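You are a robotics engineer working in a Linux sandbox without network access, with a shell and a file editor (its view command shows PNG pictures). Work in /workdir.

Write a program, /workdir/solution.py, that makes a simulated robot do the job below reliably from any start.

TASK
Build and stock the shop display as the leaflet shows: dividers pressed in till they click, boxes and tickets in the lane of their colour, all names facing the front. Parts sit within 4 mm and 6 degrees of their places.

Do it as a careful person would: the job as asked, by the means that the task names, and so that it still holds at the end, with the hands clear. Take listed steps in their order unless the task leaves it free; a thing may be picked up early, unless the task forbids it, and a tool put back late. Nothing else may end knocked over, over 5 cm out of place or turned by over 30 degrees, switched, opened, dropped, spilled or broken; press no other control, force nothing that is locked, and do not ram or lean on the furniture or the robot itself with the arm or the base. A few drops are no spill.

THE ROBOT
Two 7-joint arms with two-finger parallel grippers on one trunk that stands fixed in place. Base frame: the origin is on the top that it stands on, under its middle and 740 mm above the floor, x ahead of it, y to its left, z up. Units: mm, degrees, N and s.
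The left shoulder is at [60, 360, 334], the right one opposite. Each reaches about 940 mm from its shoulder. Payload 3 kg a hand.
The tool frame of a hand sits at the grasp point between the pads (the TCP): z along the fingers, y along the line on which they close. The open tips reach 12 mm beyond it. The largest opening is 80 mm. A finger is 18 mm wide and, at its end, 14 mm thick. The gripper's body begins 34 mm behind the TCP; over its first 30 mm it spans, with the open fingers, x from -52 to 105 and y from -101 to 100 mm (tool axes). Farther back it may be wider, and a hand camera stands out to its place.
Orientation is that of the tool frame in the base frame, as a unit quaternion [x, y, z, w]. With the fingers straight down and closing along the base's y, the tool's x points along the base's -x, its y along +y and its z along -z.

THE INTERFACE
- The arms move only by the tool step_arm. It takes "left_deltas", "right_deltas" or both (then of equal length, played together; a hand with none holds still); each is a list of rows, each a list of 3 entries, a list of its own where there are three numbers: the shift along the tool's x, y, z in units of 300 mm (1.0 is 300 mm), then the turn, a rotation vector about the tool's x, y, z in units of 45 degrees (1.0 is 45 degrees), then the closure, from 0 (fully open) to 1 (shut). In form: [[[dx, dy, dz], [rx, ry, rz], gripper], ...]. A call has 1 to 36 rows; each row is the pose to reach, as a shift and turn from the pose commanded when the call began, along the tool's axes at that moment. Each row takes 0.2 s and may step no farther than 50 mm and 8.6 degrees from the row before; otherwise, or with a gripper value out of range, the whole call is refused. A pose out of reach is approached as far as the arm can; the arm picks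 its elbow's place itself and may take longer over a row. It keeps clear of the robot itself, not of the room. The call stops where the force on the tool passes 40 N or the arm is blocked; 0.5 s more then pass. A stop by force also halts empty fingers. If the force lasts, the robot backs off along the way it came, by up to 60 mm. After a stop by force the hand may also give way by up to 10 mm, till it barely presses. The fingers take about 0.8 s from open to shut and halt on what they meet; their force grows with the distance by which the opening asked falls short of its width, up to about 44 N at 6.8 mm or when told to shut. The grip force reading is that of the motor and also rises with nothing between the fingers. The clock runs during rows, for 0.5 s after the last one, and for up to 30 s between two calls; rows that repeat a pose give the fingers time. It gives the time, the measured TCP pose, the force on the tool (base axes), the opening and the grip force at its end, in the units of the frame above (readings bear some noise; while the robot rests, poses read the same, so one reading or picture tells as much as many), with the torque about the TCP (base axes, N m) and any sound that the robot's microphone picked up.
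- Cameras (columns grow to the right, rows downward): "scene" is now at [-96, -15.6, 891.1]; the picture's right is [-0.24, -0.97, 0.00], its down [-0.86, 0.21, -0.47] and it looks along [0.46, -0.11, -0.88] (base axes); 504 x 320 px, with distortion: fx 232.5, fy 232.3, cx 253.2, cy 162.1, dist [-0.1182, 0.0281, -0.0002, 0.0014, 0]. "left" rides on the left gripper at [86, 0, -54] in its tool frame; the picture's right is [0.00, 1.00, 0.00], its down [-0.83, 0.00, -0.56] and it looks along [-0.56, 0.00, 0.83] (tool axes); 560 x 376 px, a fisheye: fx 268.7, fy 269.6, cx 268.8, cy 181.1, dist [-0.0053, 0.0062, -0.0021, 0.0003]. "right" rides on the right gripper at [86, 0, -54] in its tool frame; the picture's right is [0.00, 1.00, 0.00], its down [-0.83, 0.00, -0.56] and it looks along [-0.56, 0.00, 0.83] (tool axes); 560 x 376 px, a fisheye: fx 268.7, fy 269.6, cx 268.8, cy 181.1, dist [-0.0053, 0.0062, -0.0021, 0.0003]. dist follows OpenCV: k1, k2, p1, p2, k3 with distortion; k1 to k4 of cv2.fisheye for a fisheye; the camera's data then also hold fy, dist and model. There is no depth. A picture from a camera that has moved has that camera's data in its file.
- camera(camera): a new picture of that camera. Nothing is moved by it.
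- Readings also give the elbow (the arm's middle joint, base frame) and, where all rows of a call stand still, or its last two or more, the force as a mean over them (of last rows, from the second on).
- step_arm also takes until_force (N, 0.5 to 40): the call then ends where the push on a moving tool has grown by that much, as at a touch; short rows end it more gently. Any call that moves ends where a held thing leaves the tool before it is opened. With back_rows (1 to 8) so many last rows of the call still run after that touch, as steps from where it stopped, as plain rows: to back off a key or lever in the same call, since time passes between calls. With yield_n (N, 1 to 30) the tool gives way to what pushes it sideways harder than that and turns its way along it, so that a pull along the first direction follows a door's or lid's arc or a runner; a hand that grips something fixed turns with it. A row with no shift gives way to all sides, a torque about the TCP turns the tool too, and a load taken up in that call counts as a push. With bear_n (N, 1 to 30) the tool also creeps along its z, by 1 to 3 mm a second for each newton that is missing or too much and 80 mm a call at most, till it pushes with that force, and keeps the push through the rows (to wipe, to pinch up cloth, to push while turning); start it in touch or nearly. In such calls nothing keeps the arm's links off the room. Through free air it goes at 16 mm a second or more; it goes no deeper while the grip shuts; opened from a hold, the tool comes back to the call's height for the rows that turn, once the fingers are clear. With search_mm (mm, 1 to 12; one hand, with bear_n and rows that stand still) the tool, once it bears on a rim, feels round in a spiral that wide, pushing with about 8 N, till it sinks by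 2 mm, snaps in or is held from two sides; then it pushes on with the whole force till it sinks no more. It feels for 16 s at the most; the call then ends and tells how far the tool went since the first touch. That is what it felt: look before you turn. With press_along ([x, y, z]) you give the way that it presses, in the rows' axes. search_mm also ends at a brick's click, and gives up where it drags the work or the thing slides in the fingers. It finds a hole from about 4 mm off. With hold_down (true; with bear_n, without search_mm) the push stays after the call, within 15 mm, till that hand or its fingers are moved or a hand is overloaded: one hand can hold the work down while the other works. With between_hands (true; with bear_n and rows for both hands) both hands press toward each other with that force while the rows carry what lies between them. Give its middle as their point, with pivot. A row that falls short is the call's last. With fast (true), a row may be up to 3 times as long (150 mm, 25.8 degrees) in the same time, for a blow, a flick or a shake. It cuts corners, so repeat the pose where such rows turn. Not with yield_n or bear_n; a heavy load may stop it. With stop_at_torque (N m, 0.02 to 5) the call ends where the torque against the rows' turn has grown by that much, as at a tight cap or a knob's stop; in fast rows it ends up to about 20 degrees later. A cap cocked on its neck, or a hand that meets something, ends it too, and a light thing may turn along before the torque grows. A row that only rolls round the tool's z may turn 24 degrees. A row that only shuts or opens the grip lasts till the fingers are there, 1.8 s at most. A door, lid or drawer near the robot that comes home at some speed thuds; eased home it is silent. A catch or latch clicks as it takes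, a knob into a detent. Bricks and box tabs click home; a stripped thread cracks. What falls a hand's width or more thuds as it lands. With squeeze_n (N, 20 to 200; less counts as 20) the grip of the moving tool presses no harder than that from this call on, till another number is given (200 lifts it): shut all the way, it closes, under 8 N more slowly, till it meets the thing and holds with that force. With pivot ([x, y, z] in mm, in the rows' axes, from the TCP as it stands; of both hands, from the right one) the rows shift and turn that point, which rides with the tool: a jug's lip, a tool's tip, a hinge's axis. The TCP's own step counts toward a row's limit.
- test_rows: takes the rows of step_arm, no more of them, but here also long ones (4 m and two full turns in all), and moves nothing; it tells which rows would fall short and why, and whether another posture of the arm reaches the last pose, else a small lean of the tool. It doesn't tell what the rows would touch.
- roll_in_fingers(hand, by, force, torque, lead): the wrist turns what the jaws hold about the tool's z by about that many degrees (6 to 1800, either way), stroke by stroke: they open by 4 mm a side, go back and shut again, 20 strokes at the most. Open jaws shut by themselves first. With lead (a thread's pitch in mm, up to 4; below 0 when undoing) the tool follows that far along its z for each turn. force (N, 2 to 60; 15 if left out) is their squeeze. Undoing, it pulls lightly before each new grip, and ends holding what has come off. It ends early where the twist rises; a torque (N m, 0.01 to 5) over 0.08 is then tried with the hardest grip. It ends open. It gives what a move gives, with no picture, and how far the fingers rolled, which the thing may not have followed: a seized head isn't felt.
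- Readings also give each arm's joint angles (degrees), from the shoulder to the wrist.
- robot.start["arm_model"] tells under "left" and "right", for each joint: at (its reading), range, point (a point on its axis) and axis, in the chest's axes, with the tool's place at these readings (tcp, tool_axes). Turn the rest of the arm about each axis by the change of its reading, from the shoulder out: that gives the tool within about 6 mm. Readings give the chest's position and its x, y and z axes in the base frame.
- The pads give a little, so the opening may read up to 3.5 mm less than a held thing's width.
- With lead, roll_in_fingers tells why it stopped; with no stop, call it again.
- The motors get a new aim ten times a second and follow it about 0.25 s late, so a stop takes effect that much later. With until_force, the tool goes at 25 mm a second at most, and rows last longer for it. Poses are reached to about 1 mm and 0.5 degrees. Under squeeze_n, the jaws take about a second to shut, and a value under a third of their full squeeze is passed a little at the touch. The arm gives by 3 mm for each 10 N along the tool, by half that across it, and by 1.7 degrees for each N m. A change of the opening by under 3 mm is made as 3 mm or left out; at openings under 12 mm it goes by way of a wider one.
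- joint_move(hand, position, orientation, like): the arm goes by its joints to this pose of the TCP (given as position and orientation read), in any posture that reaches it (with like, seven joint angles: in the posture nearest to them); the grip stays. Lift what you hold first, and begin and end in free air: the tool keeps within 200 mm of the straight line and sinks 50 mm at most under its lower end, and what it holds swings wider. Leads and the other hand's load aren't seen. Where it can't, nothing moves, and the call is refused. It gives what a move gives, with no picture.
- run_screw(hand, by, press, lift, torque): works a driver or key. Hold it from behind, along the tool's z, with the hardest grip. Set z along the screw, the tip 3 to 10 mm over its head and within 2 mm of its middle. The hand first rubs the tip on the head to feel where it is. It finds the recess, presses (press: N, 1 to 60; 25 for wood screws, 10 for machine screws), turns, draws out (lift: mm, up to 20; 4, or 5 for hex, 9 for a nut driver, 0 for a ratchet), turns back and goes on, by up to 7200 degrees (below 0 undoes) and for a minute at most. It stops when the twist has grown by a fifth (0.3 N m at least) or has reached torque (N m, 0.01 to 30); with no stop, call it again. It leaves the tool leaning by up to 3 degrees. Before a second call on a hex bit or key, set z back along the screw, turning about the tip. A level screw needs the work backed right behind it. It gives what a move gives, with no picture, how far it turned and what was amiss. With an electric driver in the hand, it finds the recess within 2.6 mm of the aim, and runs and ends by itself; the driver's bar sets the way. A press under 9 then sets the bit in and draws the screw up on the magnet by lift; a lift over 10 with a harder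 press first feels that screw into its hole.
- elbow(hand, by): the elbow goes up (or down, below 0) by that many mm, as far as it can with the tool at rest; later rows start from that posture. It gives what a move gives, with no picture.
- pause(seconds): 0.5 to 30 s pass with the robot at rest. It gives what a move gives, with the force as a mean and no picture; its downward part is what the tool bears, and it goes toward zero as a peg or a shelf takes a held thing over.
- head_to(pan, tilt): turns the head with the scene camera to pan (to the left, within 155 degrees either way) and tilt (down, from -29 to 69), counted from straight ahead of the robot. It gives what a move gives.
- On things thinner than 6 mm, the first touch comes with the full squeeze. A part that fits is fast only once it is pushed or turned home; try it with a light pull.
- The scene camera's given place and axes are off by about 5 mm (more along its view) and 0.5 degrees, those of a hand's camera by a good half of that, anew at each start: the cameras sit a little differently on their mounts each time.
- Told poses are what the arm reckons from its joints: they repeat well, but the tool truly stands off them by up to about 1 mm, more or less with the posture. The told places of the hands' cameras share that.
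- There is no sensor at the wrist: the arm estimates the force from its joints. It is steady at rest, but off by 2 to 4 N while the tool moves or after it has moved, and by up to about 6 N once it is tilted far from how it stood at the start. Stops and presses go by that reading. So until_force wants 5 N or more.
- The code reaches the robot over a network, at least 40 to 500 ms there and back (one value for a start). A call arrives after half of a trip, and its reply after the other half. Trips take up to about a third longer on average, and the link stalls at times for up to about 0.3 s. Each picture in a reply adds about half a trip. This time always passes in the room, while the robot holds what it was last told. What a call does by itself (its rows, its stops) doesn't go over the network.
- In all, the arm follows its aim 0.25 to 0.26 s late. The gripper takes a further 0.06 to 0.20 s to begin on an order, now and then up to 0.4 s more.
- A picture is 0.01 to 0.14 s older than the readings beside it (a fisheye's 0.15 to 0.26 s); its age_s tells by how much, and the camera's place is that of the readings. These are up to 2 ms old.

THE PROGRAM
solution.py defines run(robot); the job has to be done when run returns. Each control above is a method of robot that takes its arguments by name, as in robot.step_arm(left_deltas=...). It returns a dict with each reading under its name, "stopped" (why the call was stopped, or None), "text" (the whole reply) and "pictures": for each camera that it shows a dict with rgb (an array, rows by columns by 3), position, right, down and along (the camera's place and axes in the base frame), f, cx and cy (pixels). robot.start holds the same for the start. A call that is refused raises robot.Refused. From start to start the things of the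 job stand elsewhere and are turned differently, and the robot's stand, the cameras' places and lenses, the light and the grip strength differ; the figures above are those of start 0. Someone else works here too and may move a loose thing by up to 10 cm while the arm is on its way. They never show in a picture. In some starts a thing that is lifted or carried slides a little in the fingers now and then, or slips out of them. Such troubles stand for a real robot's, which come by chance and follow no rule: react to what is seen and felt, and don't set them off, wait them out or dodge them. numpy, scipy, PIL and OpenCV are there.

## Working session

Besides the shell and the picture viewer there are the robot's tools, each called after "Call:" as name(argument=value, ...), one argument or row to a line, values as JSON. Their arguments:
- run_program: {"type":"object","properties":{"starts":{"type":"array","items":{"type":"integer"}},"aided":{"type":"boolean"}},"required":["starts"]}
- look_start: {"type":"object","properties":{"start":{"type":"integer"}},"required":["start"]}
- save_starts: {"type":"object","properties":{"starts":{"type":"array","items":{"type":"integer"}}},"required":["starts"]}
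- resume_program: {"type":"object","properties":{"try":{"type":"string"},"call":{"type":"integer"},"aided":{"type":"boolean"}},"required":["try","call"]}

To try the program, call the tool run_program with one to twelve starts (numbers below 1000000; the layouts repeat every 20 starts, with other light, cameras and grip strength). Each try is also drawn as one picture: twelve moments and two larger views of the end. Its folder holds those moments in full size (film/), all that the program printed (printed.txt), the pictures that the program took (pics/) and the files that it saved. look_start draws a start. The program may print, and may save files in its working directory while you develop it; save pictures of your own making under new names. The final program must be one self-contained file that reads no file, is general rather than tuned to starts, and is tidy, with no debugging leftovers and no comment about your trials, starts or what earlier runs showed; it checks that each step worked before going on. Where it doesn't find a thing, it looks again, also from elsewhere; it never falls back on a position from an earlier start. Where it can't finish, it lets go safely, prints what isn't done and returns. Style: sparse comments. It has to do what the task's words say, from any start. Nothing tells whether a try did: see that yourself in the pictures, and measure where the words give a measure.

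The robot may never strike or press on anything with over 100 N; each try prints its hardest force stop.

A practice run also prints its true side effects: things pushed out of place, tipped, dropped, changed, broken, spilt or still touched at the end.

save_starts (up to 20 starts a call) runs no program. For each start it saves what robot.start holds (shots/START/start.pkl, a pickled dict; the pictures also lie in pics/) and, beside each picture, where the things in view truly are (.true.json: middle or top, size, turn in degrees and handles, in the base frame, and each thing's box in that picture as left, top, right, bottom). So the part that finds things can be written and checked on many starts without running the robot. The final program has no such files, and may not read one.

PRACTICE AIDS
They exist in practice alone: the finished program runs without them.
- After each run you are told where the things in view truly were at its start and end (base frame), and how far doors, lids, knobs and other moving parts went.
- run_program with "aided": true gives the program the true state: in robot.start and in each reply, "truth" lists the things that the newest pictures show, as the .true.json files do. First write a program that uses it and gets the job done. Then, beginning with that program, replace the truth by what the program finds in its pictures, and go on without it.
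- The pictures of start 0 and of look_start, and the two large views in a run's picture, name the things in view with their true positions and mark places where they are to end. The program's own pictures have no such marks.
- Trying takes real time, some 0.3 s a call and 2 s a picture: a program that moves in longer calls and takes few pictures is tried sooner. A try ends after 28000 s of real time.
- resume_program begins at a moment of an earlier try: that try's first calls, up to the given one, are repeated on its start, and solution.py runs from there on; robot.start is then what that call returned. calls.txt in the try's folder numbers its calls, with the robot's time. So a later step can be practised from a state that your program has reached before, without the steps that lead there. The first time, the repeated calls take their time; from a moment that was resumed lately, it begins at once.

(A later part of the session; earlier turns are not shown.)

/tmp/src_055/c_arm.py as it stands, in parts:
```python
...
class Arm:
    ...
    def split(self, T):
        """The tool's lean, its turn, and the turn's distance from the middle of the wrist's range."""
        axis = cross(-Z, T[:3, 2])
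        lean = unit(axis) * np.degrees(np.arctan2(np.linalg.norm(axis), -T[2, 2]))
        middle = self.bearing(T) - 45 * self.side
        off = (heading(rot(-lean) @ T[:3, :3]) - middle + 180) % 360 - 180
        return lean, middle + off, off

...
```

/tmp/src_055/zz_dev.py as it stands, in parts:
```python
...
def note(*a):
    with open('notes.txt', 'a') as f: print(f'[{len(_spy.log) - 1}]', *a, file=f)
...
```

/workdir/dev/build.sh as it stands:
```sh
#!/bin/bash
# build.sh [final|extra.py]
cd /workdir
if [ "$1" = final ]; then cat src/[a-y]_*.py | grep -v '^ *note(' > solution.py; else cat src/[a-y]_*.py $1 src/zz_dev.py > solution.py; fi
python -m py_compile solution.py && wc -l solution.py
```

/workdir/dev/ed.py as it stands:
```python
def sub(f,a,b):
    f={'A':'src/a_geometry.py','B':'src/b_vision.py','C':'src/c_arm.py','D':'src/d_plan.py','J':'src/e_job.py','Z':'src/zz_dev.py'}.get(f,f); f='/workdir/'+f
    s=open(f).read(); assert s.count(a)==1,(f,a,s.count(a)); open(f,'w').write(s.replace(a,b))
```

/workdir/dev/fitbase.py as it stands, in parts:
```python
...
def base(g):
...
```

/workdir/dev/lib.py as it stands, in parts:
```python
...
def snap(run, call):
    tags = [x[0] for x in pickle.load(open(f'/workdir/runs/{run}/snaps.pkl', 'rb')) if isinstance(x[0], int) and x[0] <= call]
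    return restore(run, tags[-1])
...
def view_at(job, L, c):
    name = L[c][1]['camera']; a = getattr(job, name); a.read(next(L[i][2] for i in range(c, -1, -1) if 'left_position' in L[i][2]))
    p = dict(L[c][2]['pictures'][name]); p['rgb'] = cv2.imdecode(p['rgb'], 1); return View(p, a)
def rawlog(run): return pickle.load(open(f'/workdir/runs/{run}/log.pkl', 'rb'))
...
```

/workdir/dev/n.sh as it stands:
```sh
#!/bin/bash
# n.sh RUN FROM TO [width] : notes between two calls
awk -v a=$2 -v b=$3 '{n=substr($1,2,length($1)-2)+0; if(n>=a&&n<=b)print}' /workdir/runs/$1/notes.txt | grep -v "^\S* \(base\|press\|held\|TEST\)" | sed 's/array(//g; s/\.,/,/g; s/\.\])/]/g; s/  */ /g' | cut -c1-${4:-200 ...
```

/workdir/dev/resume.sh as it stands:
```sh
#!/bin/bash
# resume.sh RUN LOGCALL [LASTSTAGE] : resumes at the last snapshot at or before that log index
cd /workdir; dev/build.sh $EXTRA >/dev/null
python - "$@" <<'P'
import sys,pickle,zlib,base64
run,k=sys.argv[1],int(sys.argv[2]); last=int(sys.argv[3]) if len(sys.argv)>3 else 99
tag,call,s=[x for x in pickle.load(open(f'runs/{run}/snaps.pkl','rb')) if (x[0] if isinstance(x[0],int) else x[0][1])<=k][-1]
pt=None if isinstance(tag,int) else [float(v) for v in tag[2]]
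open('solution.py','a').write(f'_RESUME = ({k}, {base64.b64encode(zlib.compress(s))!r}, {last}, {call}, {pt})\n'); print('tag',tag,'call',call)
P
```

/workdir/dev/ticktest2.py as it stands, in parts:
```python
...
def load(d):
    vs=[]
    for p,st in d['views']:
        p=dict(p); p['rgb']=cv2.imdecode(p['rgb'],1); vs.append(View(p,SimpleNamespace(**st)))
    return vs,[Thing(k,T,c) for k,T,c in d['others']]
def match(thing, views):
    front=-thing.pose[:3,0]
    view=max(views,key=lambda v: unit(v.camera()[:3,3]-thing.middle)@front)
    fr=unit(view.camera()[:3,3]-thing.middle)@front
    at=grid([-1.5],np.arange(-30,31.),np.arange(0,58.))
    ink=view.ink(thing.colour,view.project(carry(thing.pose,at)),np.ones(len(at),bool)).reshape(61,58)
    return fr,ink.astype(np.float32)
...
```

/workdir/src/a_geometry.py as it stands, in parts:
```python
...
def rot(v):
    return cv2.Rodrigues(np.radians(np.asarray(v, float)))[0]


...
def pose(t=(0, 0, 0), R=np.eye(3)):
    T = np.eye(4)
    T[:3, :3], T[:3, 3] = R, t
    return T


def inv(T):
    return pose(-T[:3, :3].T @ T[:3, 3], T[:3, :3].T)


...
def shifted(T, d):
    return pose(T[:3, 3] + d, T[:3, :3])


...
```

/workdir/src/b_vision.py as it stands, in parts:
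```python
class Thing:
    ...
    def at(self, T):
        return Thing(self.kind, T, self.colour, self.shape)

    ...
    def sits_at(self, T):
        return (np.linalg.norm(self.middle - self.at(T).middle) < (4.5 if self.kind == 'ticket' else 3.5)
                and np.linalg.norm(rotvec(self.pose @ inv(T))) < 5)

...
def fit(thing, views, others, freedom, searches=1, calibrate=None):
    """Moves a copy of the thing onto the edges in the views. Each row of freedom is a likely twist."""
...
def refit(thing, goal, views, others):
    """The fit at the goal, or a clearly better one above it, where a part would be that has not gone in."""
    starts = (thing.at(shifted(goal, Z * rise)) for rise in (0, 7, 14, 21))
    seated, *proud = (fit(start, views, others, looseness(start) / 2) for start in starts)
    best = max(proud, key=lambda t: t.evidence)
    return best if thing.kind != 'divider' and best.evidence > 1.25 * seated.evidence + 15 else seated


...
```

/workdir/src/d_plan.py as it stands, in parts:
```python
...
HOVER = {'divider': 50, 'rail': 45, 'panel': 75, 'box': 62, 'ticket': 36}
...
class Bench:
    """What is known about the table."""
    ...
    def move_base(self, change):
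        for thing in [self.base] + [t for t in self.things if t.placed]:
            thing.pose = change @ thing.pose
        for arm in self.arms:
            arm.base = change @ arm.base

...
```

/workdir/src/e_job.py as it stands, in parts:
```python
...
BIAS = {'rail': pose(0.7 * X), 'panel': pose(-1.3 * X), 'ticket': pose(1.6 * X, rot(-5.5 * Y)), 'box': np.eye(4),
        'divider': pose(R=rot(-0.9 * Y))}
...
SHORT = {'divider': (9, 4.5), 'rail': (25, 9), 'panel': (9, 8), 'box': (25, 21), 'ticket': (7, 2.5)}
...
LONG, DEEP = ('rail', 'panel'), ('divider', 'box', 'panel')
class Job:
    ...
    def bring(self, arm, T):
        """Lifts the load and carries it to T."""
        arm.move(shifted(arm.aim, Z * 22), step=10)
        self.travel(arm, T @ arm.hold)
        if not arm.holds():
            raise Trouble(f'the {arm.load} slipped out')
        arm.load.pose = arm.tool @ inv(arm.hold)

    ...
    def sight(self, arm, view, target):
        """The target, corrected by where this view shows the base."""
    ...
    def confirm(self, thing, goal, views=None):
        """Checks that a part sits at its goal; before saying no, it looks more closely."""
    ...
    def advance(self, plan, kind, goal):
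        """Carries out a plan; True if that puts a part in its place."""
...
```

```bash
cd /workdir; dev/resume.sh 055_start263 565
```

```text
tag 565 call 565
```

Call:
resume_program(
  try="055_start263",
  call=565,
  aided=true,
)

```text
start 263: the program ran to its end; ended at 1537 s after 190 calls; force stops 0; side effects: none; picture: runs/056_start263/film.png
truly, at the start (base frame, mm): front rail middle [399.0, -146.0, 26.0], turned 93.0 degrees; back panel middle [411.0, -360.0, 85.0], turned -90.0 degrees; teal floss box middle [288.0, 250.0, 45.0], turned -84.0 degrees; teal floss box middle [388.0, 80.0, 45.0], turned -100.0 degrees; teal price ticket middle [203.0, 170.0, 28.0], turned -90.0 degrees; orange plaster box middle [288.0, 165.0, 45.0], turned -20.0 degrees; orange plaster box middle [388.0, 250.0, 45.0], turned -90.0 degrees; orange price ticket middle [203.0, 90.0, 28.0], turned -90.0 degrees; purple cotton bud box middle [288.0, 80.0, 45.0], turned -98.0 degrees; purple cotton bud box middle [408.0, 177.0, 45.0], turned 172.0 degrees; purple price ticket middle [203.0, 250.0, 28.0], turned -90.0 degrees; lane divider middle [233.0, -275.0, 42.0], turned -90.0 degrees; lane divider middle [233.0, -331.0, 42.0], turned -90.0 degrees; lane divider middle [233.0, -387.0, 42.0], turned -90.0 degrees; lane divider middle [233.0, -443.0, 42.0], turned -90.0 degrees; display leaflet middle [562.0, 252.0, 133.0], turned -89.0 degrees
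truly, at the end (base frame, mm): front rail middle [257.0, -90.0, 35.0], turned -90.0 degrees; back panel middle [346.0, -90.0, 94.0], turned -90.0 degrees; teal floss box middle [323.0, -36.0, 90.0], turned -90.0 degrees; teal floss box middle [280.0, -36.0, 66.0], turned -90.0 degrees; teal price ticket middle [256.0, -37.0, 41.0], turned -90.0 degrees; orange plaster box middle [280.0, -90.0, 66.0], turned -90.0 degrees; orange plaster box middle [323.0, -90.0, 90.0], turned -90.0 degrees; orange price ticket middle [257.0, -91.0, 41.0], turned -90.0 degrees; purple cotton bud box middle [281.0, -144.0, 66.0], turned -90.0 degrees; purple cotton bud box middle [323.0, -143.0, 90.0], turned -90.0 degrees; purple price ticket middle [257.0, -144.0, 41.0], turned -90.0 degrees; lane divider middle [303.0, -9.0, 51.0], turned -90.0 degrees; lane divider middle [303.0, -63.0, 51.0], turned -90.0 degrees; lane divider middle [303.0, -117.0, 51.0], turned -90.0 degrees; lane divider middle [303.0, -171.0, 51.0], turned -90.0 degrees; display base middle [303.0, -90.0, 34.0], turned -90.0 degrees
Trouble with the teal ticket: the teal ticket is the other way round.
The display is built and stocked.
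```

```bash
cd /workdir; dev/n.sh 056_start263 0 999 190 | grep -v "hold\|confirm" | head -50; dev/resume.sh 055_start264 324 1
```

```text
[0] STEP ('ticket', 'teal', (-45.7, 54.0, 13)) 1
[7] plan [('teal ticket', 'left', [12.0, 10.0, 19.0], 38, [270.0, 73.0, 11.0])] 57
[10] pick teal ticket left [12.5 10. 19. ] -0.0 [-0. -0. 2.] moved [-1.46 0.79 -0.2 ] [0.03 0.14 0.35] 0.41 106 <err [-1.4 0.8 -1.1] yaw 90 tilt 90>
[28] grasp teal ticket left 38 39.0 [ 0.6 -2.1 2.3] <err [-1.8 0.3 -0.7] yaw 89 tilt 90>
[35] lower ticket True -0.7 [ 0.5 -1.5 -0.1] 
[37] STEP ('ticket', 'teal', (-45.7, 54.0, 13)) 2
[50] front teal ticket 0 0.0010145357585366731 0.942855454527028 [ 0.05 -0.17 0.23] <err [-0.6 0.2 -1.2] yaw 90 tilt 90>
[60] plan [('teal ticket', 'right', [12.0, 0.0, 19.0], 40, [390.0, 82.0, 154.0]), ('teal ticket', 'left', [-5.0, 0.0, 44.0], 40, [258.0, -36.0, 30.0])] 23
[63] pick teal ticket right [12.5 0. 19. ] -0.0 [ 0. -0. 62.] moved [ 1.53 -0.48 -0.02] [ 0.04 -0.01 -0.25] 0.48 106 <err [ 0.9 -0.3 -1.2] yaw 89 tilt 90>
[66] grasp teal ticket right 40 37.0 [-0.7 -0.4 6.3] <err [-0.1 -0.3 -1.2] yaw 89 tilt 90>
[74] pass teal ticket left [-5.17 0. 43.88] [-1.67 0.16 0.24] [ 1.18 0.28 -0.29] 0.62 106 <err [-1.1 0.7 0. ] yaw 90 tilt 90> <err [ 0.6 0.6 -0.2] yaw 90 tilt 90>
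[78] TROUBLE the teal ticket is the other way round
[100] stock [('teal ticket', [379, 90, 10], 90, 0.98, 0.73)]
[100] STEP ('ticket', 'teal', (-45.7, 54.0, 13)) 3
[110] front teal ticket 0.7256592124470619 0.0014634084253953884 0.8917460133080828 [-0.43 0.1 0.28] <err [-0.2 -0.2 -1.3] yaw 0 tilt 90>
[120] plan [('teal ticket', 'left', [12.0, 0.0, 10.0], 40, [385.0, -81.0, 256.0]), ('teal ticket', 'right', [-7.0, 0.0, 42.0], 40, [258.0, -36.0, 30.0])] 21
[123] pick teal ticket left [12.5 0. 10. ] -0.0 [ -1. -0. -90.] moved [ 0.34 -1.86 -0.13] [ 0.05 0. -0.18] 0.72 106 <err [ 0.1 -2. -1.6] yaw 0 tilt 90>
[127] grasp teal ticket left 40 39.0 [ 2.4 -0.1 3.9] <err [-0.9 -1. -1.6] yaw 0 tilt 90>
[133] pass teal ticket right [-7.5 0. 42.39] [ 0.69 -0.06 -0.42] [ 3.22 1.67 -0.2 ] 0.91 68 <err [0.7 0.1 1.3] yaw -0 tilt 34> <err [0.1 0.1 1.7] yaw -0 tilt 34>
[136] grasp teal ticket right 40 39.0 [-0.6 1. 1.3] <err [ 0.7 -0.9 1.3] yaw -0 tilt 34>
[149] lower ticket False 0.6 [-0.1 0.1 -0.4] 
[167] pocket teal left (0, 0, 0) <err [ 0.6 1.2 -0.6] yaw 0 tilt 0>
[176] inspect
[180] pocket orange left (0, 0, 0) <err [-0.3 1.2 -0.5] yaw 0 tilt 0>
[183] pocket purple left (0, 0, 0) <err [-0.3 0.2 -0.5] yaw 0 tilt 0>
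[186] pocket teal left (0, -1, -1) <err [ 0.6 1.2 -0.6] yaw 0 tilt 0>
tag 324 call 324
```

Call:
resume_program(
  try="055_start264",
  call=324,
  aided=true,
)

```text
start 264: the program ran to its end; ended at 798 s after 79 calls; force stops 0; side effects: none; picture: runs/057_start264/film.png
truly, at the start (base frame, mm): front rail middle [434.0, -260.0, 26.0], turned -96.0 degrees; back panel middle [460.0, -260.0, 85.0], turned -90.0 degrees; teal floss box middle [338.0, 350.0, 45.0], turned -84.0 degrees; teal floss box middle [438.0, 180.0, 45.0], turned -100.0 degrees; teal price ticket middle [253.0, 270.0, 28.0], turned -90.0 degrees; orange plaster box middle [338.0, 265.0, 45.0], turned -20.0 degrees; orange plaster box middle [455.0, 331.0, 45.0], turned 96.0 degrees; orange price ticket middle [253.0, 190.0, 28.0], turned -90.0 degrees; purple cotton bud box middle [338.0, 180.0, 45.0], turned -98.0 degrees; purple cotton bud box middle [438.0, 265.0, 45.0], turned -76.0 degrees; purple price ticket middle [253.0, 350.0, 28.0], turned -90.0 degrees; lane divider middle [283.0, -175.0, 42.0], turned -90.0 degrees; lane divider middle [283.0, -231.0, 42.0], turned -90.0 degrees; lane divider middle [283.0, -287.0, 42.0], turned -90.0 degrees; lane divider middle [283.0, -343.0, 42.0], turned -90.0 degrees; display leaflet middle [623.0, 340.0, 133.0], turned -90.0 degrees
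truly, at the end (base frame, mm): front rail middle [308.0, 10.0, 46.0], turned -91.0 degrees; back panel middle [463.0, -129.0, 85.0], turned -90.0 degrees; teal floss box middle [339.0, 350.0, 45.0], turned -84.0 degrees; teal floss box middle [440.0, 181.0, 45.0], turned -100.0 degrees; teal price ticket middle [254.0, 269.0, 28.0], turned -90.0 degrees; orange plaster box middle [339.0, 265.0, 45.0], turned -20.0 degrees; orange plaster box middle [456.0, 331.0, 45.0], turned 96.0 degrees; orange price ticket middle [255.0, 189.0, 28.0], turned -89.0 degrees; purple cotton bud box middle [340.0, 180.0, 45.0], turned -98.0 degrees; purple cotton bud box middle [439.0, 265.0, 45.0], turned -76.0 degrees; purple price ticket middle [254.0, 349.0, 28.0], turned -90.0 degrees; lane divider middle [355.0, 91.0, 51.0], turned -90.0 degrees; lane divider middle [356.0, 37.0, 51.0], turned -90.0 degrees; lane divider middle [356.0, -17.0, 51.0], turned -90.0 degrees; lane divider middle [356.0, -71.0, 51.0], turned -90.0 degrees; display base middle [356.0, 10.0, 34.0], turned -90.0 degrees
```

```bash
cd /workdir; sed 's/array(//g; s/\.,/,/g; s/\.\])/]/g; s/  */ /g' runs/057_start264/notes.txt | grep -v TEST | cut -c1-200
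```

```text
[0] STEP ('rail', 'rail', (-42, 0, 9)) 1
[15] front rail 0.29986458495560486 0.6618577727203563 0.7235507344726642 [-0.12 0.38 0.09] <err [ 0.7 -0.1 0.6] yaw -0 tilt 80>
[29] plan [('rail', 'right', [-11.0, -68.0, 19.0], 34, [355.0, 193.0, 261.0]), ('rail', 'left', [0.0, 9.0, 36.0], 4, [353.0, -200.0, 9.0])] 64
[32] pick rail right [-10.79 -68. 19.43] -0.0 [-0. 0. 91.] moved [ 0.55 -1.15 1.26] [-0.46 -0.72 -0.36] 0.78 223 <err [ 1.3 -1.3 1.9] yaw -1 tilt 80>
[35] grasp rail right 34 33.8 [0. 1. 3.2] <err [-1.7 -2.3 1.9] yaw -1 tilt 80>
[43] pass rail left [ 0. 9. 36.5] [-2.05 0.62 -0.66] [0.83 0.13 0.08] 0.72 220 <err [-0.1 -1.6 -0.5] yaw -1 tilt 43> <err [ 1.9 -2.3 0.2] yaw -1 tilt 43>
[46] grasp rail left 4 3.2 [-3.3 -1.5 3.5] <err [-0.1 -0.6 -0.5] yaw -1 tilt 43>
[53] held rail <err [-0.2 -0.5 -0.8] yaw -0 tilt 0>
[53] hold rail ([-0.0, -0.1, 1.0], [0.0, -1.0, -0.0], 0.65, 54) ([-0.0, -0.1, 1.0], [0.0, -1.0, -0.0], 0.65, 54)
[55] lower rail True 3.3 [-1.3 0.6 0.6] 
[57] STEP ('rail', 'rail', (-42, 0, 9)) 2
[62] plan [('rail', 'left', [0.0, 9.0, 36.0], 4, [312.0, 10.0, 18.0])] 6
[66] pick rail left [ 0. 9. 36.5] 0.0 [ 0. 15. -0.] moved [ 2.49 -0.42 0.02] [ 0.19 0.01 -0.63] 0.73 236 <err [ 1.2 -1. -4. ] yaw -1 tilt 2>
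[66] pockets 0.30815465852520607 1
[69] grasp rail left 4 3.2 [0.5 0.4 2.3] <err [ 2.2 -0. -4. ] yaw 0 tilt 2>
[73] held rail <err [-0.2 -1.7 -4.1] yaw -0 tilt 3>
[73] hold rail ([-0.1, 1.1, -0.7], [-1.0, -0.0, -0.0], 0.75, 62) ([-0.1, 1.1, -0.7], [-1.0, -0.0, -0.0], 0.75, 62)
[73] base [-0.17 0.25 0.3 ] [ 0. 0.05 -0.41] 0.46 198
[75] lower rail True 7.7 [-1. -4. 2.9] 
[76] lower rail True 7.8 [ 0.8 -4.6 3.6] 
[79] confirm rail [-0.46 1.06 0.05] [ 0.02 0.73 -1.1 ] 0.7 157 <err [ -0.4 1.2 -10.9] yaw -0 tilt 0>
```

```bash
cd /workdir; python - <<'E'
import re,glob,numpy as np
rows=[]
for f in sorted(glob.glob('runs/04[3-9]*/notes.txt')+glob.glob('runs/05*/notes.txt')):
    kind=None
    for l in open(f,errors='ignore'):
        if m:=re.match(r"\[\d+\] STEP \('(\w+)'",l): kind=m[1]
        if m:=re.match(r'\[(\d+)\] base \[(.*?)\] \[(.*?)\] (\S+) (\S+)',l): rows.append((kind,float(m[4]),float(m[5]),f.split('/')[1],m[1],m[2]))
for k in ('divider','rail','box','panel','ticket'):
    q=np.array([r[1:3] for r in rows if r[0]==k]); print(k,len(q),np.percentile(q[:,0],[0,1,5,25,50,95]).round(2),np.percentile(q[:,1],[0,5,50,95]))
print([r for r in rows if r[1]<0.55 and r[2]>60][:40])
E
```

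```text
divider 156 [0.7  0.71 0.75 0.81 0.84 0.9 ] [233.   281.75 313.   370.25]
rail 72 [0.46 0.55 0.72 0.76 0.79 0.86] [162.   195.55 206.   219.85]
box 211 [0.61 0.64 0.68 0.75 0.79 0.86] [ 88.   97.  184.  262.5]
panel 49 [0.53 0.57 0.65 0.73 0.79 0.86] [108.  117.8 142.  167.6]
ticket 110 [0.27 0.34 0.37 0.44 0.55 0.8 ] [ 43.   49.   96.5 110.1]
[('ticket', 0.38, 97.0, '043_start223', '388', '-0.78 -0.23 -0.21'), ('ticket', 0.44, 96.0, '043_start224', '494', '-0.11  0.01  0.1 '), ('ticket', 0.52, 101.0, '043_start224', '602', '0.28 0.15 0.31'), ('ticket', 0.35, 103.0, '043_start225', '398', '-0.33 -0.47 -0.01'), ('ticket', 0.37, 100.0, '043_start227', '474', '-0.88 -0.37 -0.19'), ('ticket', 0.44, 101.0, '043_start227', '546', ' 0.03 -0.09  0.3 '), ('ticket', 0.39, 96.0, '043_start228', '462', '-0.44 -0.22 -0.13'), ('ticket', 0.4, 102.0, '043_start228', '548', '-0.63 -0.09 -0.1 '), ('ticket', 0.49, 106.0, '043_start228', '708', '0.46 0.29 0.14'), ('ticket', 0.44, 96.0, '044_start229', '402', '0.27 0.07 0.07'), ('ticket', 0.42, 107.0, '044_start229', '523', '-0.65 -0.2   0.19'), ('ticket', 0.34, 96.0, '044_start230', '355', '-0.55  0.24 -0.02'), ('ticket', 0.44, 104.0, '044_start230', '400', '-0.5  -0.36 -0.05'), ('ticket', 0.37, 98.0, '044_start231', '461', '-0.5   0.53  0.17'), ('ticket', 0.51, 103.0, '044_start232', '402', ' 0.06 -0.59  0.05'), ('ticket', 0.43, 100.0, '044_start232', '408', ' 0.43 -0.19  0.29'), ('ticket', 0.37, 105.0, '044_start233', '421', '-0.05 -0.02  0.01'), ('ticket', 0.27, 102.0, '045_start235', '492', '0.2  0.09 0.29'), ('ticket', 0.34, 109.0, '045_start236', '434', '-0.08 -0.07 -0.14'), ('panel', 0.53, 139.0, '045_start238', '329', ' 0.33 -0.04  0.02'), ('ticket', 0.44, 96.0, '045_start239', '467', '-0.94 -0.37 -0.23'), ('ticket', 0.43, 96.0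, '045_start241', '356', '-0.1   0.02 -0.03'), ('ticket', 0.46, 102.0, '045_start241', '419', ' 0.05  0.48 -0.11'), ('ticket', 0.54, 104.0, '045_start241', '519', '-0.47  0.18 -0.01'), ('ticket', 0.47, 96.0, '050_start243', '405', '-0.66 -0.25 -0.09'), ('ticket', 0.43, 107.0, '050_start243', '436', ' 0.32 -0.09  0.01'), ('ticket', 0.34, 101.0, '050_start247', '443', '-0.16  0.33  0.08'), ('ticket', 0.43, 102.0, '050_start252', '466', '-0.69 -0.   -0.25'), ('ticket', 0.4, 111.0, '050_start267', '459', '-0.59  0.14 -0.27'), ('ticket', 0.45, 71.0, '052_start247', '123', '-0.45  0.35  0.14'), ('ticket', 0.43, 114.0, '053_start247', '266', ' 0.39 -0.63  0.28'), ('ticket', 0.45, 101.0, '054_start256', '409', '-0.25 -0.78  0.02'), ('ticket', 0.44, 106.0, '054_start256', '471', '-0.33 -1.03 -0.13'), ('ticket', 0.49, 103.0, '054_start258', '429', ' 0.17  0.36 -0.02'), ('ticket', 0.42, 104.0, '055_start260', '497', '-0.65  0.09  0.01'), ('ticket', 0.53, 102.0, '055_start260', '563', '-0.59  0.17 -0.12'), ('ticket', 0.48, 99.0, '055_start261', '651', ' 0.49 -0.78  0.3 '), ('ticket', 0.5, 102.0, '055_start261', '737', '-1.05 -0.28 -0.31'), ('ticket', 0.41, 101.0, '055_start262', '540', '-0.94  0.09 -0.36'), ('ticket', 0.44, 97.0, '055_start263', '417', '-0.48  0.02 -0.26')]
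```

```bash
cd /workdir; cat > /tmp/w4.py <<'E'
import sys,re; sys.path.insert(0,'dev')
from lib import *
rng=np.random.default_rng(0); out=[]
for run in sys.argv[1:]:
    L=rawlog(run); step=None; seen=set()
    for l in open(f'runs/{run}/notes.txt',errors='ignore'):
        if m:=re.match(r"\[(\d+)\] STEP (\(.*\)) \d",l): step=eval(m[2]); c0=int(m[1])
        if m:=re.match(r"\[(\d+)\] plan (\[.*\]) \d+",l): plan=eval(m[2])
        if (m:=re.match(r'\[(\d+)\] base ',l)) and c0 not in seen:
            seen.add(c0); c=int(m[1]); job=snap(run,c0); b=job.bench; v=view_at(job,L,c); arm=v.arm
            loose=b.loose(*step[:2])
            if not loose: continue
            t=loose[0]; t.pose=shifted(np.r_[np.c_[b.base.pose[:3,:3],plan[-1][4]],[[0,0,0,1]]],Z*HOVER[t.kind])
            ref=None
            for d in (0,2,4):
                a=rng.uniform(0,360); prior=shifted(arm.base,rot(Z*a)@X*d)
                f0=fit(b.base.at(prior),[v],b.things,[0.7,0.7,0.5,0.1,0.1,0.2],0)
                f1=fit(b.base.at(prior),[v],b.things,[3,3,0.3,0.1,0.1,1],2)
                ref=f0.pose if ref is None else ref
                out.append((step[0],d,f0.quality,f1.quality,np.linalg.norm((f0.pose-ref)[:2,3]),np.linalg.norm((f1.pose-ref)[:2,3])))
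pickle.dump(out,open(f'/tmp/w4_{sys.argv[1]}.pkl','wb'))
E
(python /tmp/w4.py 054_start253 054_start254 054_start255 055_start260 &) ; python /tmp/w4.py 054_start256 054_start257 054_start258 055_start262; sleep 20; python - <<'E'
import pickle,glob,numpy as np
np.set_printoptions(precision=2,suppress=True,linewidth=150)
R=sum([pickle.load(open(f,'rb')) for f in glob.glob('/tmp/w4_*.pkl')],[])
for k in ('divider','rail','box','panel','ticket'):
    for d in (0,2,4):
        q=np.array([r[2:] for r in R if r[:2]==(k,d)]); g=q[:,1]-q[:,0]
        use=(g>0.12); e=np.where(use,q[:,3],q[:,2])
        print(k,d,len(q),'gain',np.percentile(g,[0,10,50,100]),'tight err',np.percentile(q[:,2],[50,90]),'wide err',np.percentile(q[:,3],[50,90,100]),'used',use.sum(),'err',np.percentile(e,[50,90,100]))
E
```

```text
divider 0 32 gain [-0.03 -0.02  0.    0.04] tight err [0. 0.] wide err [0.05 0.12 0.48] used 0 err [0. 0. 0.]
divider 2 32 gain [-0.03 -0.01  0.    0.26] tight err [0.09 0.3 ] wide err [0.05 0.12 0.32] used 1 err [0.09 0.22 1.26]
divider 4 32 gain [0.09 0.27 0.38 0.75] tight err [3.5  4.22] wide err [0.05 0.14 0.33] used 31 err [0.05 0.17 4.09]
rail 0 8 gain [-0.12 -0.11 -0.01  0.02] tight err [0. 0.] wide err [0.07 0.49 1.27] used 0 err [0. 0. 0.]
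rail 2 8 gain [-0.11 -0.03  0.2   0.36] tight err [2.27 2.73] wide err [ 0.07  4.25 13.81] used 5 err [0.08 0.74 2.15]
rail 4 8 gain [0.01 0.09 0.33 0.54] tight err [4.05 4.58] wide err [ 0.08  3.81 12.3 ] used 7 err [0.08 1.43 4.35]
box 0 48 gain [-0.05 -0.03 -0.    0.06] tight err [0. 0.] wide err [0.09 0.61 1.69] used 0 err [0. 0. 0.]
box 2 48 gain [-0.09 -0.03  0.03  0.5 ] tight err [0.73 1.86] wide err [0.1  0.53 1.68] used 14 err [0.23 1.09 1.52]
box 4 48 gain [0.   0.18 0.41 0.63] tight err [3.9  4.76] wide err [0.09 0.57 1.69] used 45 err [0.11 0.83 4.58]
panel 0 8 gain [-0.21 -0.13 -0.03  0.12] tight err [0. 0.] wide err [ 1.83  9.89 10.28] used 1 err [ 0.    3.08 10.28]
panel 2 8 gain [-0.22 -0.19 -0.01  0.28] tight err [0.87 2.38] wide err [1.03 4.18 6.88] used 1 err [0.22 2.15 2.94]
panel 4 8 gain [-0.12 -0.05  0.06  0.17] tight err [4.67 5.1 ] wide err [ 4.3   9.84 10.05] used 3 err [3.53 4.83 5.5 ]
ticket 0 24 gain [-0.41 -0.21 -0.01  0.37] tight err [0. 0.] wide err [0.42 2.94 7.9 ] used 3 err [0.   1.03 7.9 ]
ticket 2 24 gain [-0.29 -0.24 -0.    0.41] tight err [1.67 2.3 ] wide err [0.41 2.45 4.92] used 5 err [1.49 2.12 2.48]
ticket 4 24 gain [-0.24  0.02  0.17  0.68] tight err [4.29 4.92] wide err [0.43 3.54 4.92] used 17 err [1.29 4.57 5.19]
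```

```bash
cd /workdir; python - <<'E'
import sys; sys.path.insert(0,'dev')
from ed import sub
sub('J','''    def sight(self, arm, view, target):
        """The target, corrected by where this view shows the base."""
        bench = self.bench
        base = fit(bench.base.at(arm.base), [view], bench.things, [0.7, 0.7, 0.5, 0.1, 0.1, 0.2], 0)
''','''    def sight(self, arm, view):
        """The base's pose as this view shows it. While much of it is bare, one view also tells if it has moved."""
        bench = self.bench
        base = fit(bench.base.at(arm.base), [view], bench.things, [0.7, 0.7, 0.5, 0.1, 0.1, 0.2], 0)
        if arm.load.kind not in ('panel', 'ticket'):
            moved = fit(bench.base.at(arm.base), [view], bench.things, [3, 3, 0.3, 0.1, 0.1, 1], 2)
            if moved.quality > max(base.quality + 0.12, 0.6):
                note('BASE MOVED', moved.pose[:3, 3] - arm.base[:3, 3], base.quality, moved.quality)
                bench.move_base(moved.pose @ inv(arm.base))
                base = moved
''')
sub('J','''        return base.pose @ inv(bench.base.pose) @ target
''','''        return base.pose
''')
sub('J','''        kind = arm.load.kind
        self.bring(arm, shifted(target''','''        kind, place = arm.load.kind, inv(self.bench.base.pose) @ target
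        self.bring(arm, shifted(target''')
sub('J','''self.sight(arm, view, target) @ BIAS[kind]''','''self.sight(arm, view) @ place @ BIAS[kind]''')
sub('J','''    def advance(self, plan, kind, goal):''','''    def advance(self, plan, kind, place):''')
sub('J','''            self.confirm(thing, goal)
        else:''','''            self.confirm(thing, self.bench.base.pose @ pose(place))
        else:''')
sub('J','''self.advance(plan, kind, goal)''','''self.advance(plan, kind, place)''')
sub('J','''            if seen.quality < 0.35 or not seen.sits_at(goal):
                seen = refit(''','''            if seen.quality < 0.35 or not seen.sits_at(goal) or thing.kind in LONG:
                seen = refit(''')
E
cat > /tmp/nosight.py <<'E'

_mb = Bench.move_base
def _sight(self, arm, view):
    return fit(self.bench.base.at(arm.base), [view], self.bench.things, [0.7, 0.7, 0.5, 0.1, 0.1, 0.2], 0).pose
Job.sight = _sight
E
EXTRA=/tmp/nosight.py dev/resume.sh 057_start264 57 1; sed -n '375,384p' runs/057_start264/calls.txt | cut -c1-100; wc -l runs/057_start264/calls.txt
```

```text
tag 57 call 381
375 753.7 s test_rows
376 759.0 s step_arm
377 759.1 s camera
378 760.3 s step_arm
379 763.0 s step_arm
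380 764.2 s step_arm
381 766.0 s step_arm
382 766.6 s test_rows
383 770.6 s step_arm
384 772.8 s joint_move
403 runs/057_start264/calls.txt
```

Call:
resume_program(
  try="057_start264",
  call=381,
  aided=true,
)

```text
start 264: the program ran to its end; ended at 842 s after 48 calls; force stops 0; side effects: none; picture: runs/058_start264/film.png
truly, at the start (base frame, mm): front rail middle [434.0, -260.0, 26.0], turned -96.0 degrees; back panel middle [460.0, -260.0, 85.0], turned -90.0 degrees; teal floss box middle [338.0, 350.0, 45.0], turned -84.0 degrees; teal floss box middle [438.0, 180.0, 45.0], turned -100.0 degrees; teal price ticket middle [253.0, 270.0, 28.0], turned -90.0 degrees; orange plaster box middle [338.0, 265.0, 45.0], turned -20.0 degrees; orange plaster box middle [455.0, 331.0, 45.0], turned 96.0 degrees; orange price ticket middle [253.0, 190.0, 28.0], turned -90.0 degrees; purple cotton bud box middle [338.0, 180.0, 45.0], turned -98.0 degrees; purple cotton bud box middle [438.0, 265.0, 45.0], turned -76.0 degrees; purple price ticket middle [253.0, 350.0, 28.0], turned -90.0 degrees; lane divider middle [283.0, -175.0, 42.0], turned -90.0 degrees; lane divider middle [283.0, -231.0, 42.0], turned -90.0 degrees; lane divider middle [283.0, -287.0, 42.0], turned -90.0 degrees; lane divider middle [283.0, -343.0, 42.0], turned -90.0 degrees; display leaflet middle [623.0, 340.0, 133.0], turned -90.0 degrees
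truly, at the end (base frame, mm): front rail middle [309.0, 10.0, 35.0], turned -90.0 degrees; back panel middle [463.0, -129.0, 85.0], turned -90.0 degrees; teal floss box middle [339.0, 350.0, 45.0], turned -84.0 degrees; teal floss box middle [440.0, 181.0, 45.0], turned -100.0 degrees; teal price ticket middle [254.0, 269.0, 28.0], turned -90.0 degrees; orange plaster box middle [339.0, 265.0, 45.0], turned -20.0 degrees; orange plaster box middle [456.0, 331.0, 45.0], turned 96.0 degrees; orange price ticket middle [255.0, 189.0, 28.0], turned -89.0 degrees; purple cotton bud box middle [340.0, 180.0, 45.0], turned -98.0 degrees; purple cotton bud box middle [439.0, 265.0, 45.0], turned -76.0 degrees; purple price ticket middle [254.0, 349.0, 28.0], turned -90.0 degrees; lane divider middle [355.0, 91.0, 51.0], turned -90.0 degrees; lane divider middle [355.0, 37.0, 51.0], turned -90.0 degrees; lane divider middle [355.0, -17.0, 51.0], turned -90.0 degrees; lane divider middle [355.0, -71.0, 51.0], turned -90.0 degrees; display base middle [355.0, 10.0, 34.0], turned -90.0 degrees
```

```bash
cd /workdir; grep -a "lower\|confirm\|closer\|base" runs/058_start264/notes.txt | cut -c1-160; cat > /tmp/nosight.py <<'E'

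_s0, _n = Job.sight, [0]
def _sight(self, arm, view):
    _n[0] += 1
    if _n[0] > 1: return _s0(self, arm, view)
    SHORT['rail'] = (25, 13)
    return shifted(fit(self.bench.base.at(arm.base), [view], self.bench.things, [0.7, 0.7, 0.5, 0.1, 0.1, 0.2], 0).pose, -1.5 * X)
Job.sight = _sight
E
EXTRA=/tmp/nosight.py dev/resume.sh 057_start264 57 1
```

```text
[18] lower rail True 19.8 [ 2.9 -1.2 -0.2] 
[19] lower rail True 13.2 [ 5.2 -4.6 -0.9] 
[20] lower rail True 12.2 [ 4.1 -7.3 -1.8] 
[23] lower rail True 14.7 [ 4.3 -4.6 -1.2] 
[26] lower rail True 20.1 [4.  0.2 3.5] 
[30] lower rail True -3.6 [ 0.6 -0.9  1.1] 
[33] confirm rail [ 0.66  0.99 -0.07] [ 0.01 -0.52 -0.38] 0.68 189 <err [-0.2  1.1  0. ] yaw -1 tilt 0>
[48] closer rail [1.82 0.05 0.41] [-0.14 -0.56  0.08] 0.63 686 <err [0.9 0.1 0.5] yaw -0 tilt 0>
tag 57 call 381
```

Call:
resume_program(
  try="057_start264",
  call=381,
  aided=true,
)

```text
start 264: the program ran to its end; ended at 834 s after 41 calls; force stops 0; side effects: none; picture: runs/059_start264/film.png
truly, at the start (base frame, mm): front rail middle [434.0, -260.0, 26.0], turned -96.0 degrees; back panel middle [460.0, -260.0, 85.0], turned -90.0 degrees; teal floss box middle [338.0, 350.0, 45.0], turned -84.0 degrees; teal floss box middle [438.0, 180.0, 45.0], turned -100.0 degrees; teal price ticket middle [253.0, 270.0, 28.0], turned -90.0 degrees; orange plaster box middle [338.0, 265.0, 45.0], turned -20.0 degrees; orange plaster box middle [455.0, 331.0, 45.0], turned 96.0 degrees; orange price ticket middle [253.0, 190.0, 28.0], turned -90.0 degrees; purple cotton bud box middle [338.0, 180.0, 45.0], turned -98.0 degrees; purple cotton bud box middle [438.0, 265.0, 45.0], turned -76.0 degrees; purple price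 ticket middle [253.0, 350.0, 28.0], turned -90.0 degrees; lane divider middle [283.0, -175.0, 42.0], turned -90.0 degrees; lane divider middle [283.0, -231.0, 42.0], turned -90.0 degrees; lane divider middle [283.0, -287.0, 42.0], turned -90.0 degrees; lane divider middle [283.0, -343.0, 42.0], turned -90.0 degrees; display leaflet middle [623.0, 340.0, 133.0], turned -90.0 degrees
truly, at the end (base frame, mm): front rail middle [311.0, 10.0, 35.0], turned -90.0 degrees; back panel middle [463.0, -129.0, 85.0], turned -90.0 degrees; teal floss box middle [339.0, 350.0, 45.0], turned -84.0 degrees; teal floss box middle [440.0, 181.0, 45.0], turned -100.0 degrees; teal price ticket middle [254.0, 269.0, 28.0], turned -90.0 degrees; orange plaster box middle [339.0, 265.0, 45.0], turned -20.0 degrees; orange plaster box middle [456.0, 331.0, 45.0], turned 96.0 degrees; orange price ticket middle [255.0, 189.0, 28.0], turned -89.0 degrees; purple cotton bud box middle [340.0, 180.0, 45.0], turned -98.0 degrees; purple cotton bud box middle [439.0, 265.0, 45.0], turned -76.0 degrees; purple price ticket middle [254.0, 349.0, 28.0], turned -90.0 degrees; lane divider middle [355.0, 91.0, 51.0], turned -90.0 degrees; lane divider middle [356.0, 37.0, 51.0], turned -90.0 degrees; lane divider middle [356.0, -17.0, 51.0], turned -90.0 degrees; lane divider middle [356.0, -71.0, 51.0], turned -90.0 degrees; display base middle [356.0, 10.0, 34.0], turned -90.0 degrees
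```

```bash
cd /workdir; grep -a "lower\|confirm\|closer\|base\|BASE" runs/059_start264/notes.txt | cut -c1-160; cat > /tmp/nosight.py <<'E'

_s0, _n = Job.sight, [0]
def _sight(self, arm, view):
    _n[0] += 1
    if _n[0] > 1:
        SHORT['rail'] = (25, 9)
        return _s0(self, arm, view)
    SHORT['rail'] = (25, 30)
    return shifted(fit(self.bench.base.at(arm.base), [view], self.bench.things, [0.7, 0.7, 0.5, 0.1, 0.1, 0.2], 0).pose, -1.5 * X)
Job.sight = _sight
E
EXTRA=/tmp/nosight.py dev/resume.sh 057_start264 57 1
```

```text
[18] lower rail True 25.4 [-0.8 -1.   0.4] 
[19] lower rail True 24.3 [ 0.  -4.   0.1] 
[21] BASE MOVED [3.28 0.05 0.1 ] 0.40972465092388705 0.6711801773969805
[21] base [ 0. -0.  0.] [-0.02  0.07  0.07] 0.67 193
[23] lower rail True 6.0 [-0.4 -2.3  1. ] 
[26] confirm rail [-1.28  0.51 -0.07] [ 0.01 -0.37 -0.98] 0.62 205 <err [-0.9  0.2  0.1] yaw -1 tilt 0>
[41] closer rail [-0.33 -1.04  0.04] [-0.05 -0.42 -0.4 ] 0.63 734 <err [ 0.1 -1.3  0.2] yaw -0 tilt 0>
tag 57 call 381
```

Call:
resume_program(
  try="057_start264",
  call=381,
  aided=true,
)

```text
start 264: the program ran to its end; ended at 962 s after 115 calls; force stops 0; side effects: none; picture: runs/060_start264/film.png
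truly, at the start (base frame, mm): front rail middle [434.0, -260.0, 26.0], turned -96.0 degrees; back panel middle [460.0, -260.0, 85.0], turned -90.0 degrees; teal floss box middle [338.0, 350.0, 45.0], turned -84.0 degrees; teal floss box middle [438.0, 180.0, 45.0], turned -100.0 degrees; teal price ticket middle [253.0, 270.0, 28.0], turned -90.0 degrees; orange plaster box middle [338.0, 265.0, 45.0], turned -20.0 degrees; orange plaster box middle [455.0, 331.0, 45.0], turned 96.0 degrees; orange price ticket middle [253.0, 190.0, 28.0], turned -90.0 degrees; purple cotton bud box middle [338.0, 180.0, 45.0], turned -98.0 degrees; purple cotton bud box middle [438.0, 265.0, 45.0], turned -76.0 degrees; purple price ticket middle [253.0, 350.0, 28.0], turned -90.0 degrees; lane divider middle [283.0, -175.0, 42.0], turned -90.0 degrees; lane divider middle [283.0, -231.0, 42.0], turned -90.0 degrees; lane divider middle [283.0, -287.0, 42.0], turned -90.0 degrees; lane divider middle [283.0, -343.0, 42.0], turned -90.0 degrees; display leaflet middle [623.0, 340.0, 133.0], turned -90.0 degrees
truly, at the end (base frame, mm): front rail middle [311.0, 9.0, 35.0], turned -90.0 degrees; back panel middle [463.0, -129.0, 85.0], turned -90.0 degrees; teal floss box middle [339.0, 350.0, 45.0], turned -84.0 degrees; teal floss box middle [440.0, 181.0, 45.0], turned -100.0 degrees; teal price ticket middle [254.0, 269.0, 28.0], turned -90.0 degrees; orange plaster box middle [339.0, 265.0, 45.0], turned -20.0 degrees; orange plaster box middle [456.0, 331.0, 45.0], turned 96.0 degrees; orange price ticket middle [255.0, 189.0, 28.0], turned -89.0 degrees; purple cotton bud box middle [340.0, 180.0, 45.0], turned -98.0 degrees; purple cotton bud box middle [439.0,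 265.0, 45.0], turned -76.0 degrees; purple price ticket middle [254.0, 349.0, 28.0], turned -90.0 degrees; lane divider middle [356.0, 91.0, 51.0], turned -90.0 degrees; lane divider middle [356.0, 37.0, 51.0], turned -90.0 degrees; lane divider middle [356.0, -17.0, 51.0], turned -90.0 degrees; lane divider middle [356.0, -71.0, 51.0], turned -90.0 degrees; display base middle [356.0, 10.0, 34.0], turned -90.0 degrees
Trouble with the rail: the rail does not sit right.
```

```bash
cd /workdir; dev/n.sh 060_start264 10 999 190 | grep -v "hold" | head -50
```

```text
[12] grasp rail left 4 3.2 [-0.8 0.2 2.3] <err [ 1.5 -0.4 -4. ] yaw 0 tilt 2>
[18] lower rail True 10.8 [ 1.5 -4.5 0.8] 
[19] lower rail True 10.4 [ 1.2 -4.5 2. ] 
[22] confirm rail [-2.11 0.13 0.08] [ 0.01 0.64 -0.59] 0.73 169 <err [ -1. 0.2 -10.8] yaw 0 tilt 0>
[37] closer rail [-1.63 -0.92 13.68] [ 0.05 -1.35 -0.61] 0.59 864 <err [-0.5 -0.8 2.8] yaw 0 tilt 0>
[37] TROUBLE the rail does not sit right
[48] track [ 2.53 -0.2 -0. ] [0. 0. 0.31] 0.8084789463390296 751.0965635121213
[61] shifted teal box [4.1 1.7 0.07] 0.913276519086999 <err [-3.3 -2.3 0.3] yaw -0 tilt 0> <err [ 0.8 -0.6 0.3] yaw 0 tilt 0>
[61] stock [('panel', [ 464, -130, 86], 0, 0.85, 0.74), ('rail', [306, 9, 49], -1, 0.83, 0.66)]
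[61] STEP ('rail', 'rail', (-42, 0, 9)) 2
[72] front rail 0.6618577727203563 0.11785814024377864 0.6486395092094805 [-0.09 0.66 0.04] <err [0.5 0.4 0.9] yaw 0 tilt 0>
[74] plan [('rail', 'right', [0.0, -9.0, 36.0], 4, [314.0, 10.0, 18.0])] 5
[77] pick rail right [ 0. -9. 36.5] -0.0 [-0. -0. 89.] moved [-0.02 -1.93 0.09] [ 0.01 -0.24 -0.09] 0.83 225 <err [ 0.5 -1.5 0.9] yaw 0 tilt 0>
[77] pockets 0.7106788616712439 0
[80] grasp rail right 4 3.0 [-1.1 0.2 1.9] <err [ 0.5 -1.5 0.9] yaw 0 tilt 0>
[86] lower rail True 14.3 [-2.5 3.3 1.3] 
[87] lower rail True 14.3 [-2.4 2.3 -0.6] 
[87] hop 0.7
[90] lower rail True 13.5 [-4.2 -0.9 3.1] 
[91] lower rail True 13.0 [-4.8 -3. 3. ] 
[91] hop -0.7
[94] lower rail True 15.2 [-5. 1. 2.] 
[94] hop 1.4
[97] lower rail True 16.7 [-1.4 -0.3 2.2] 
[97] hop -1.4
[100] lower rail True -0.1 [-1.6 2.3 3.2] 
[103] confirm rail [ 0.91 -1.06 -0.08] [-0. -0.37 -0.13] 0.73 200 <err [ 0.6 -0.4 0. ] yaw -0 tilt 0>
[115] closer rail [ 0.78 -0.84 0.76] [-0.07 -0.64 -0.07] 0.76 710 <err [ 0.4 -0.2 0.8] yaw -0 tilt 0>
```

```bash
cd /workdir; dev/build.sh; cp -r src /tmp/src_061
```

```text
2190 solution.py
```

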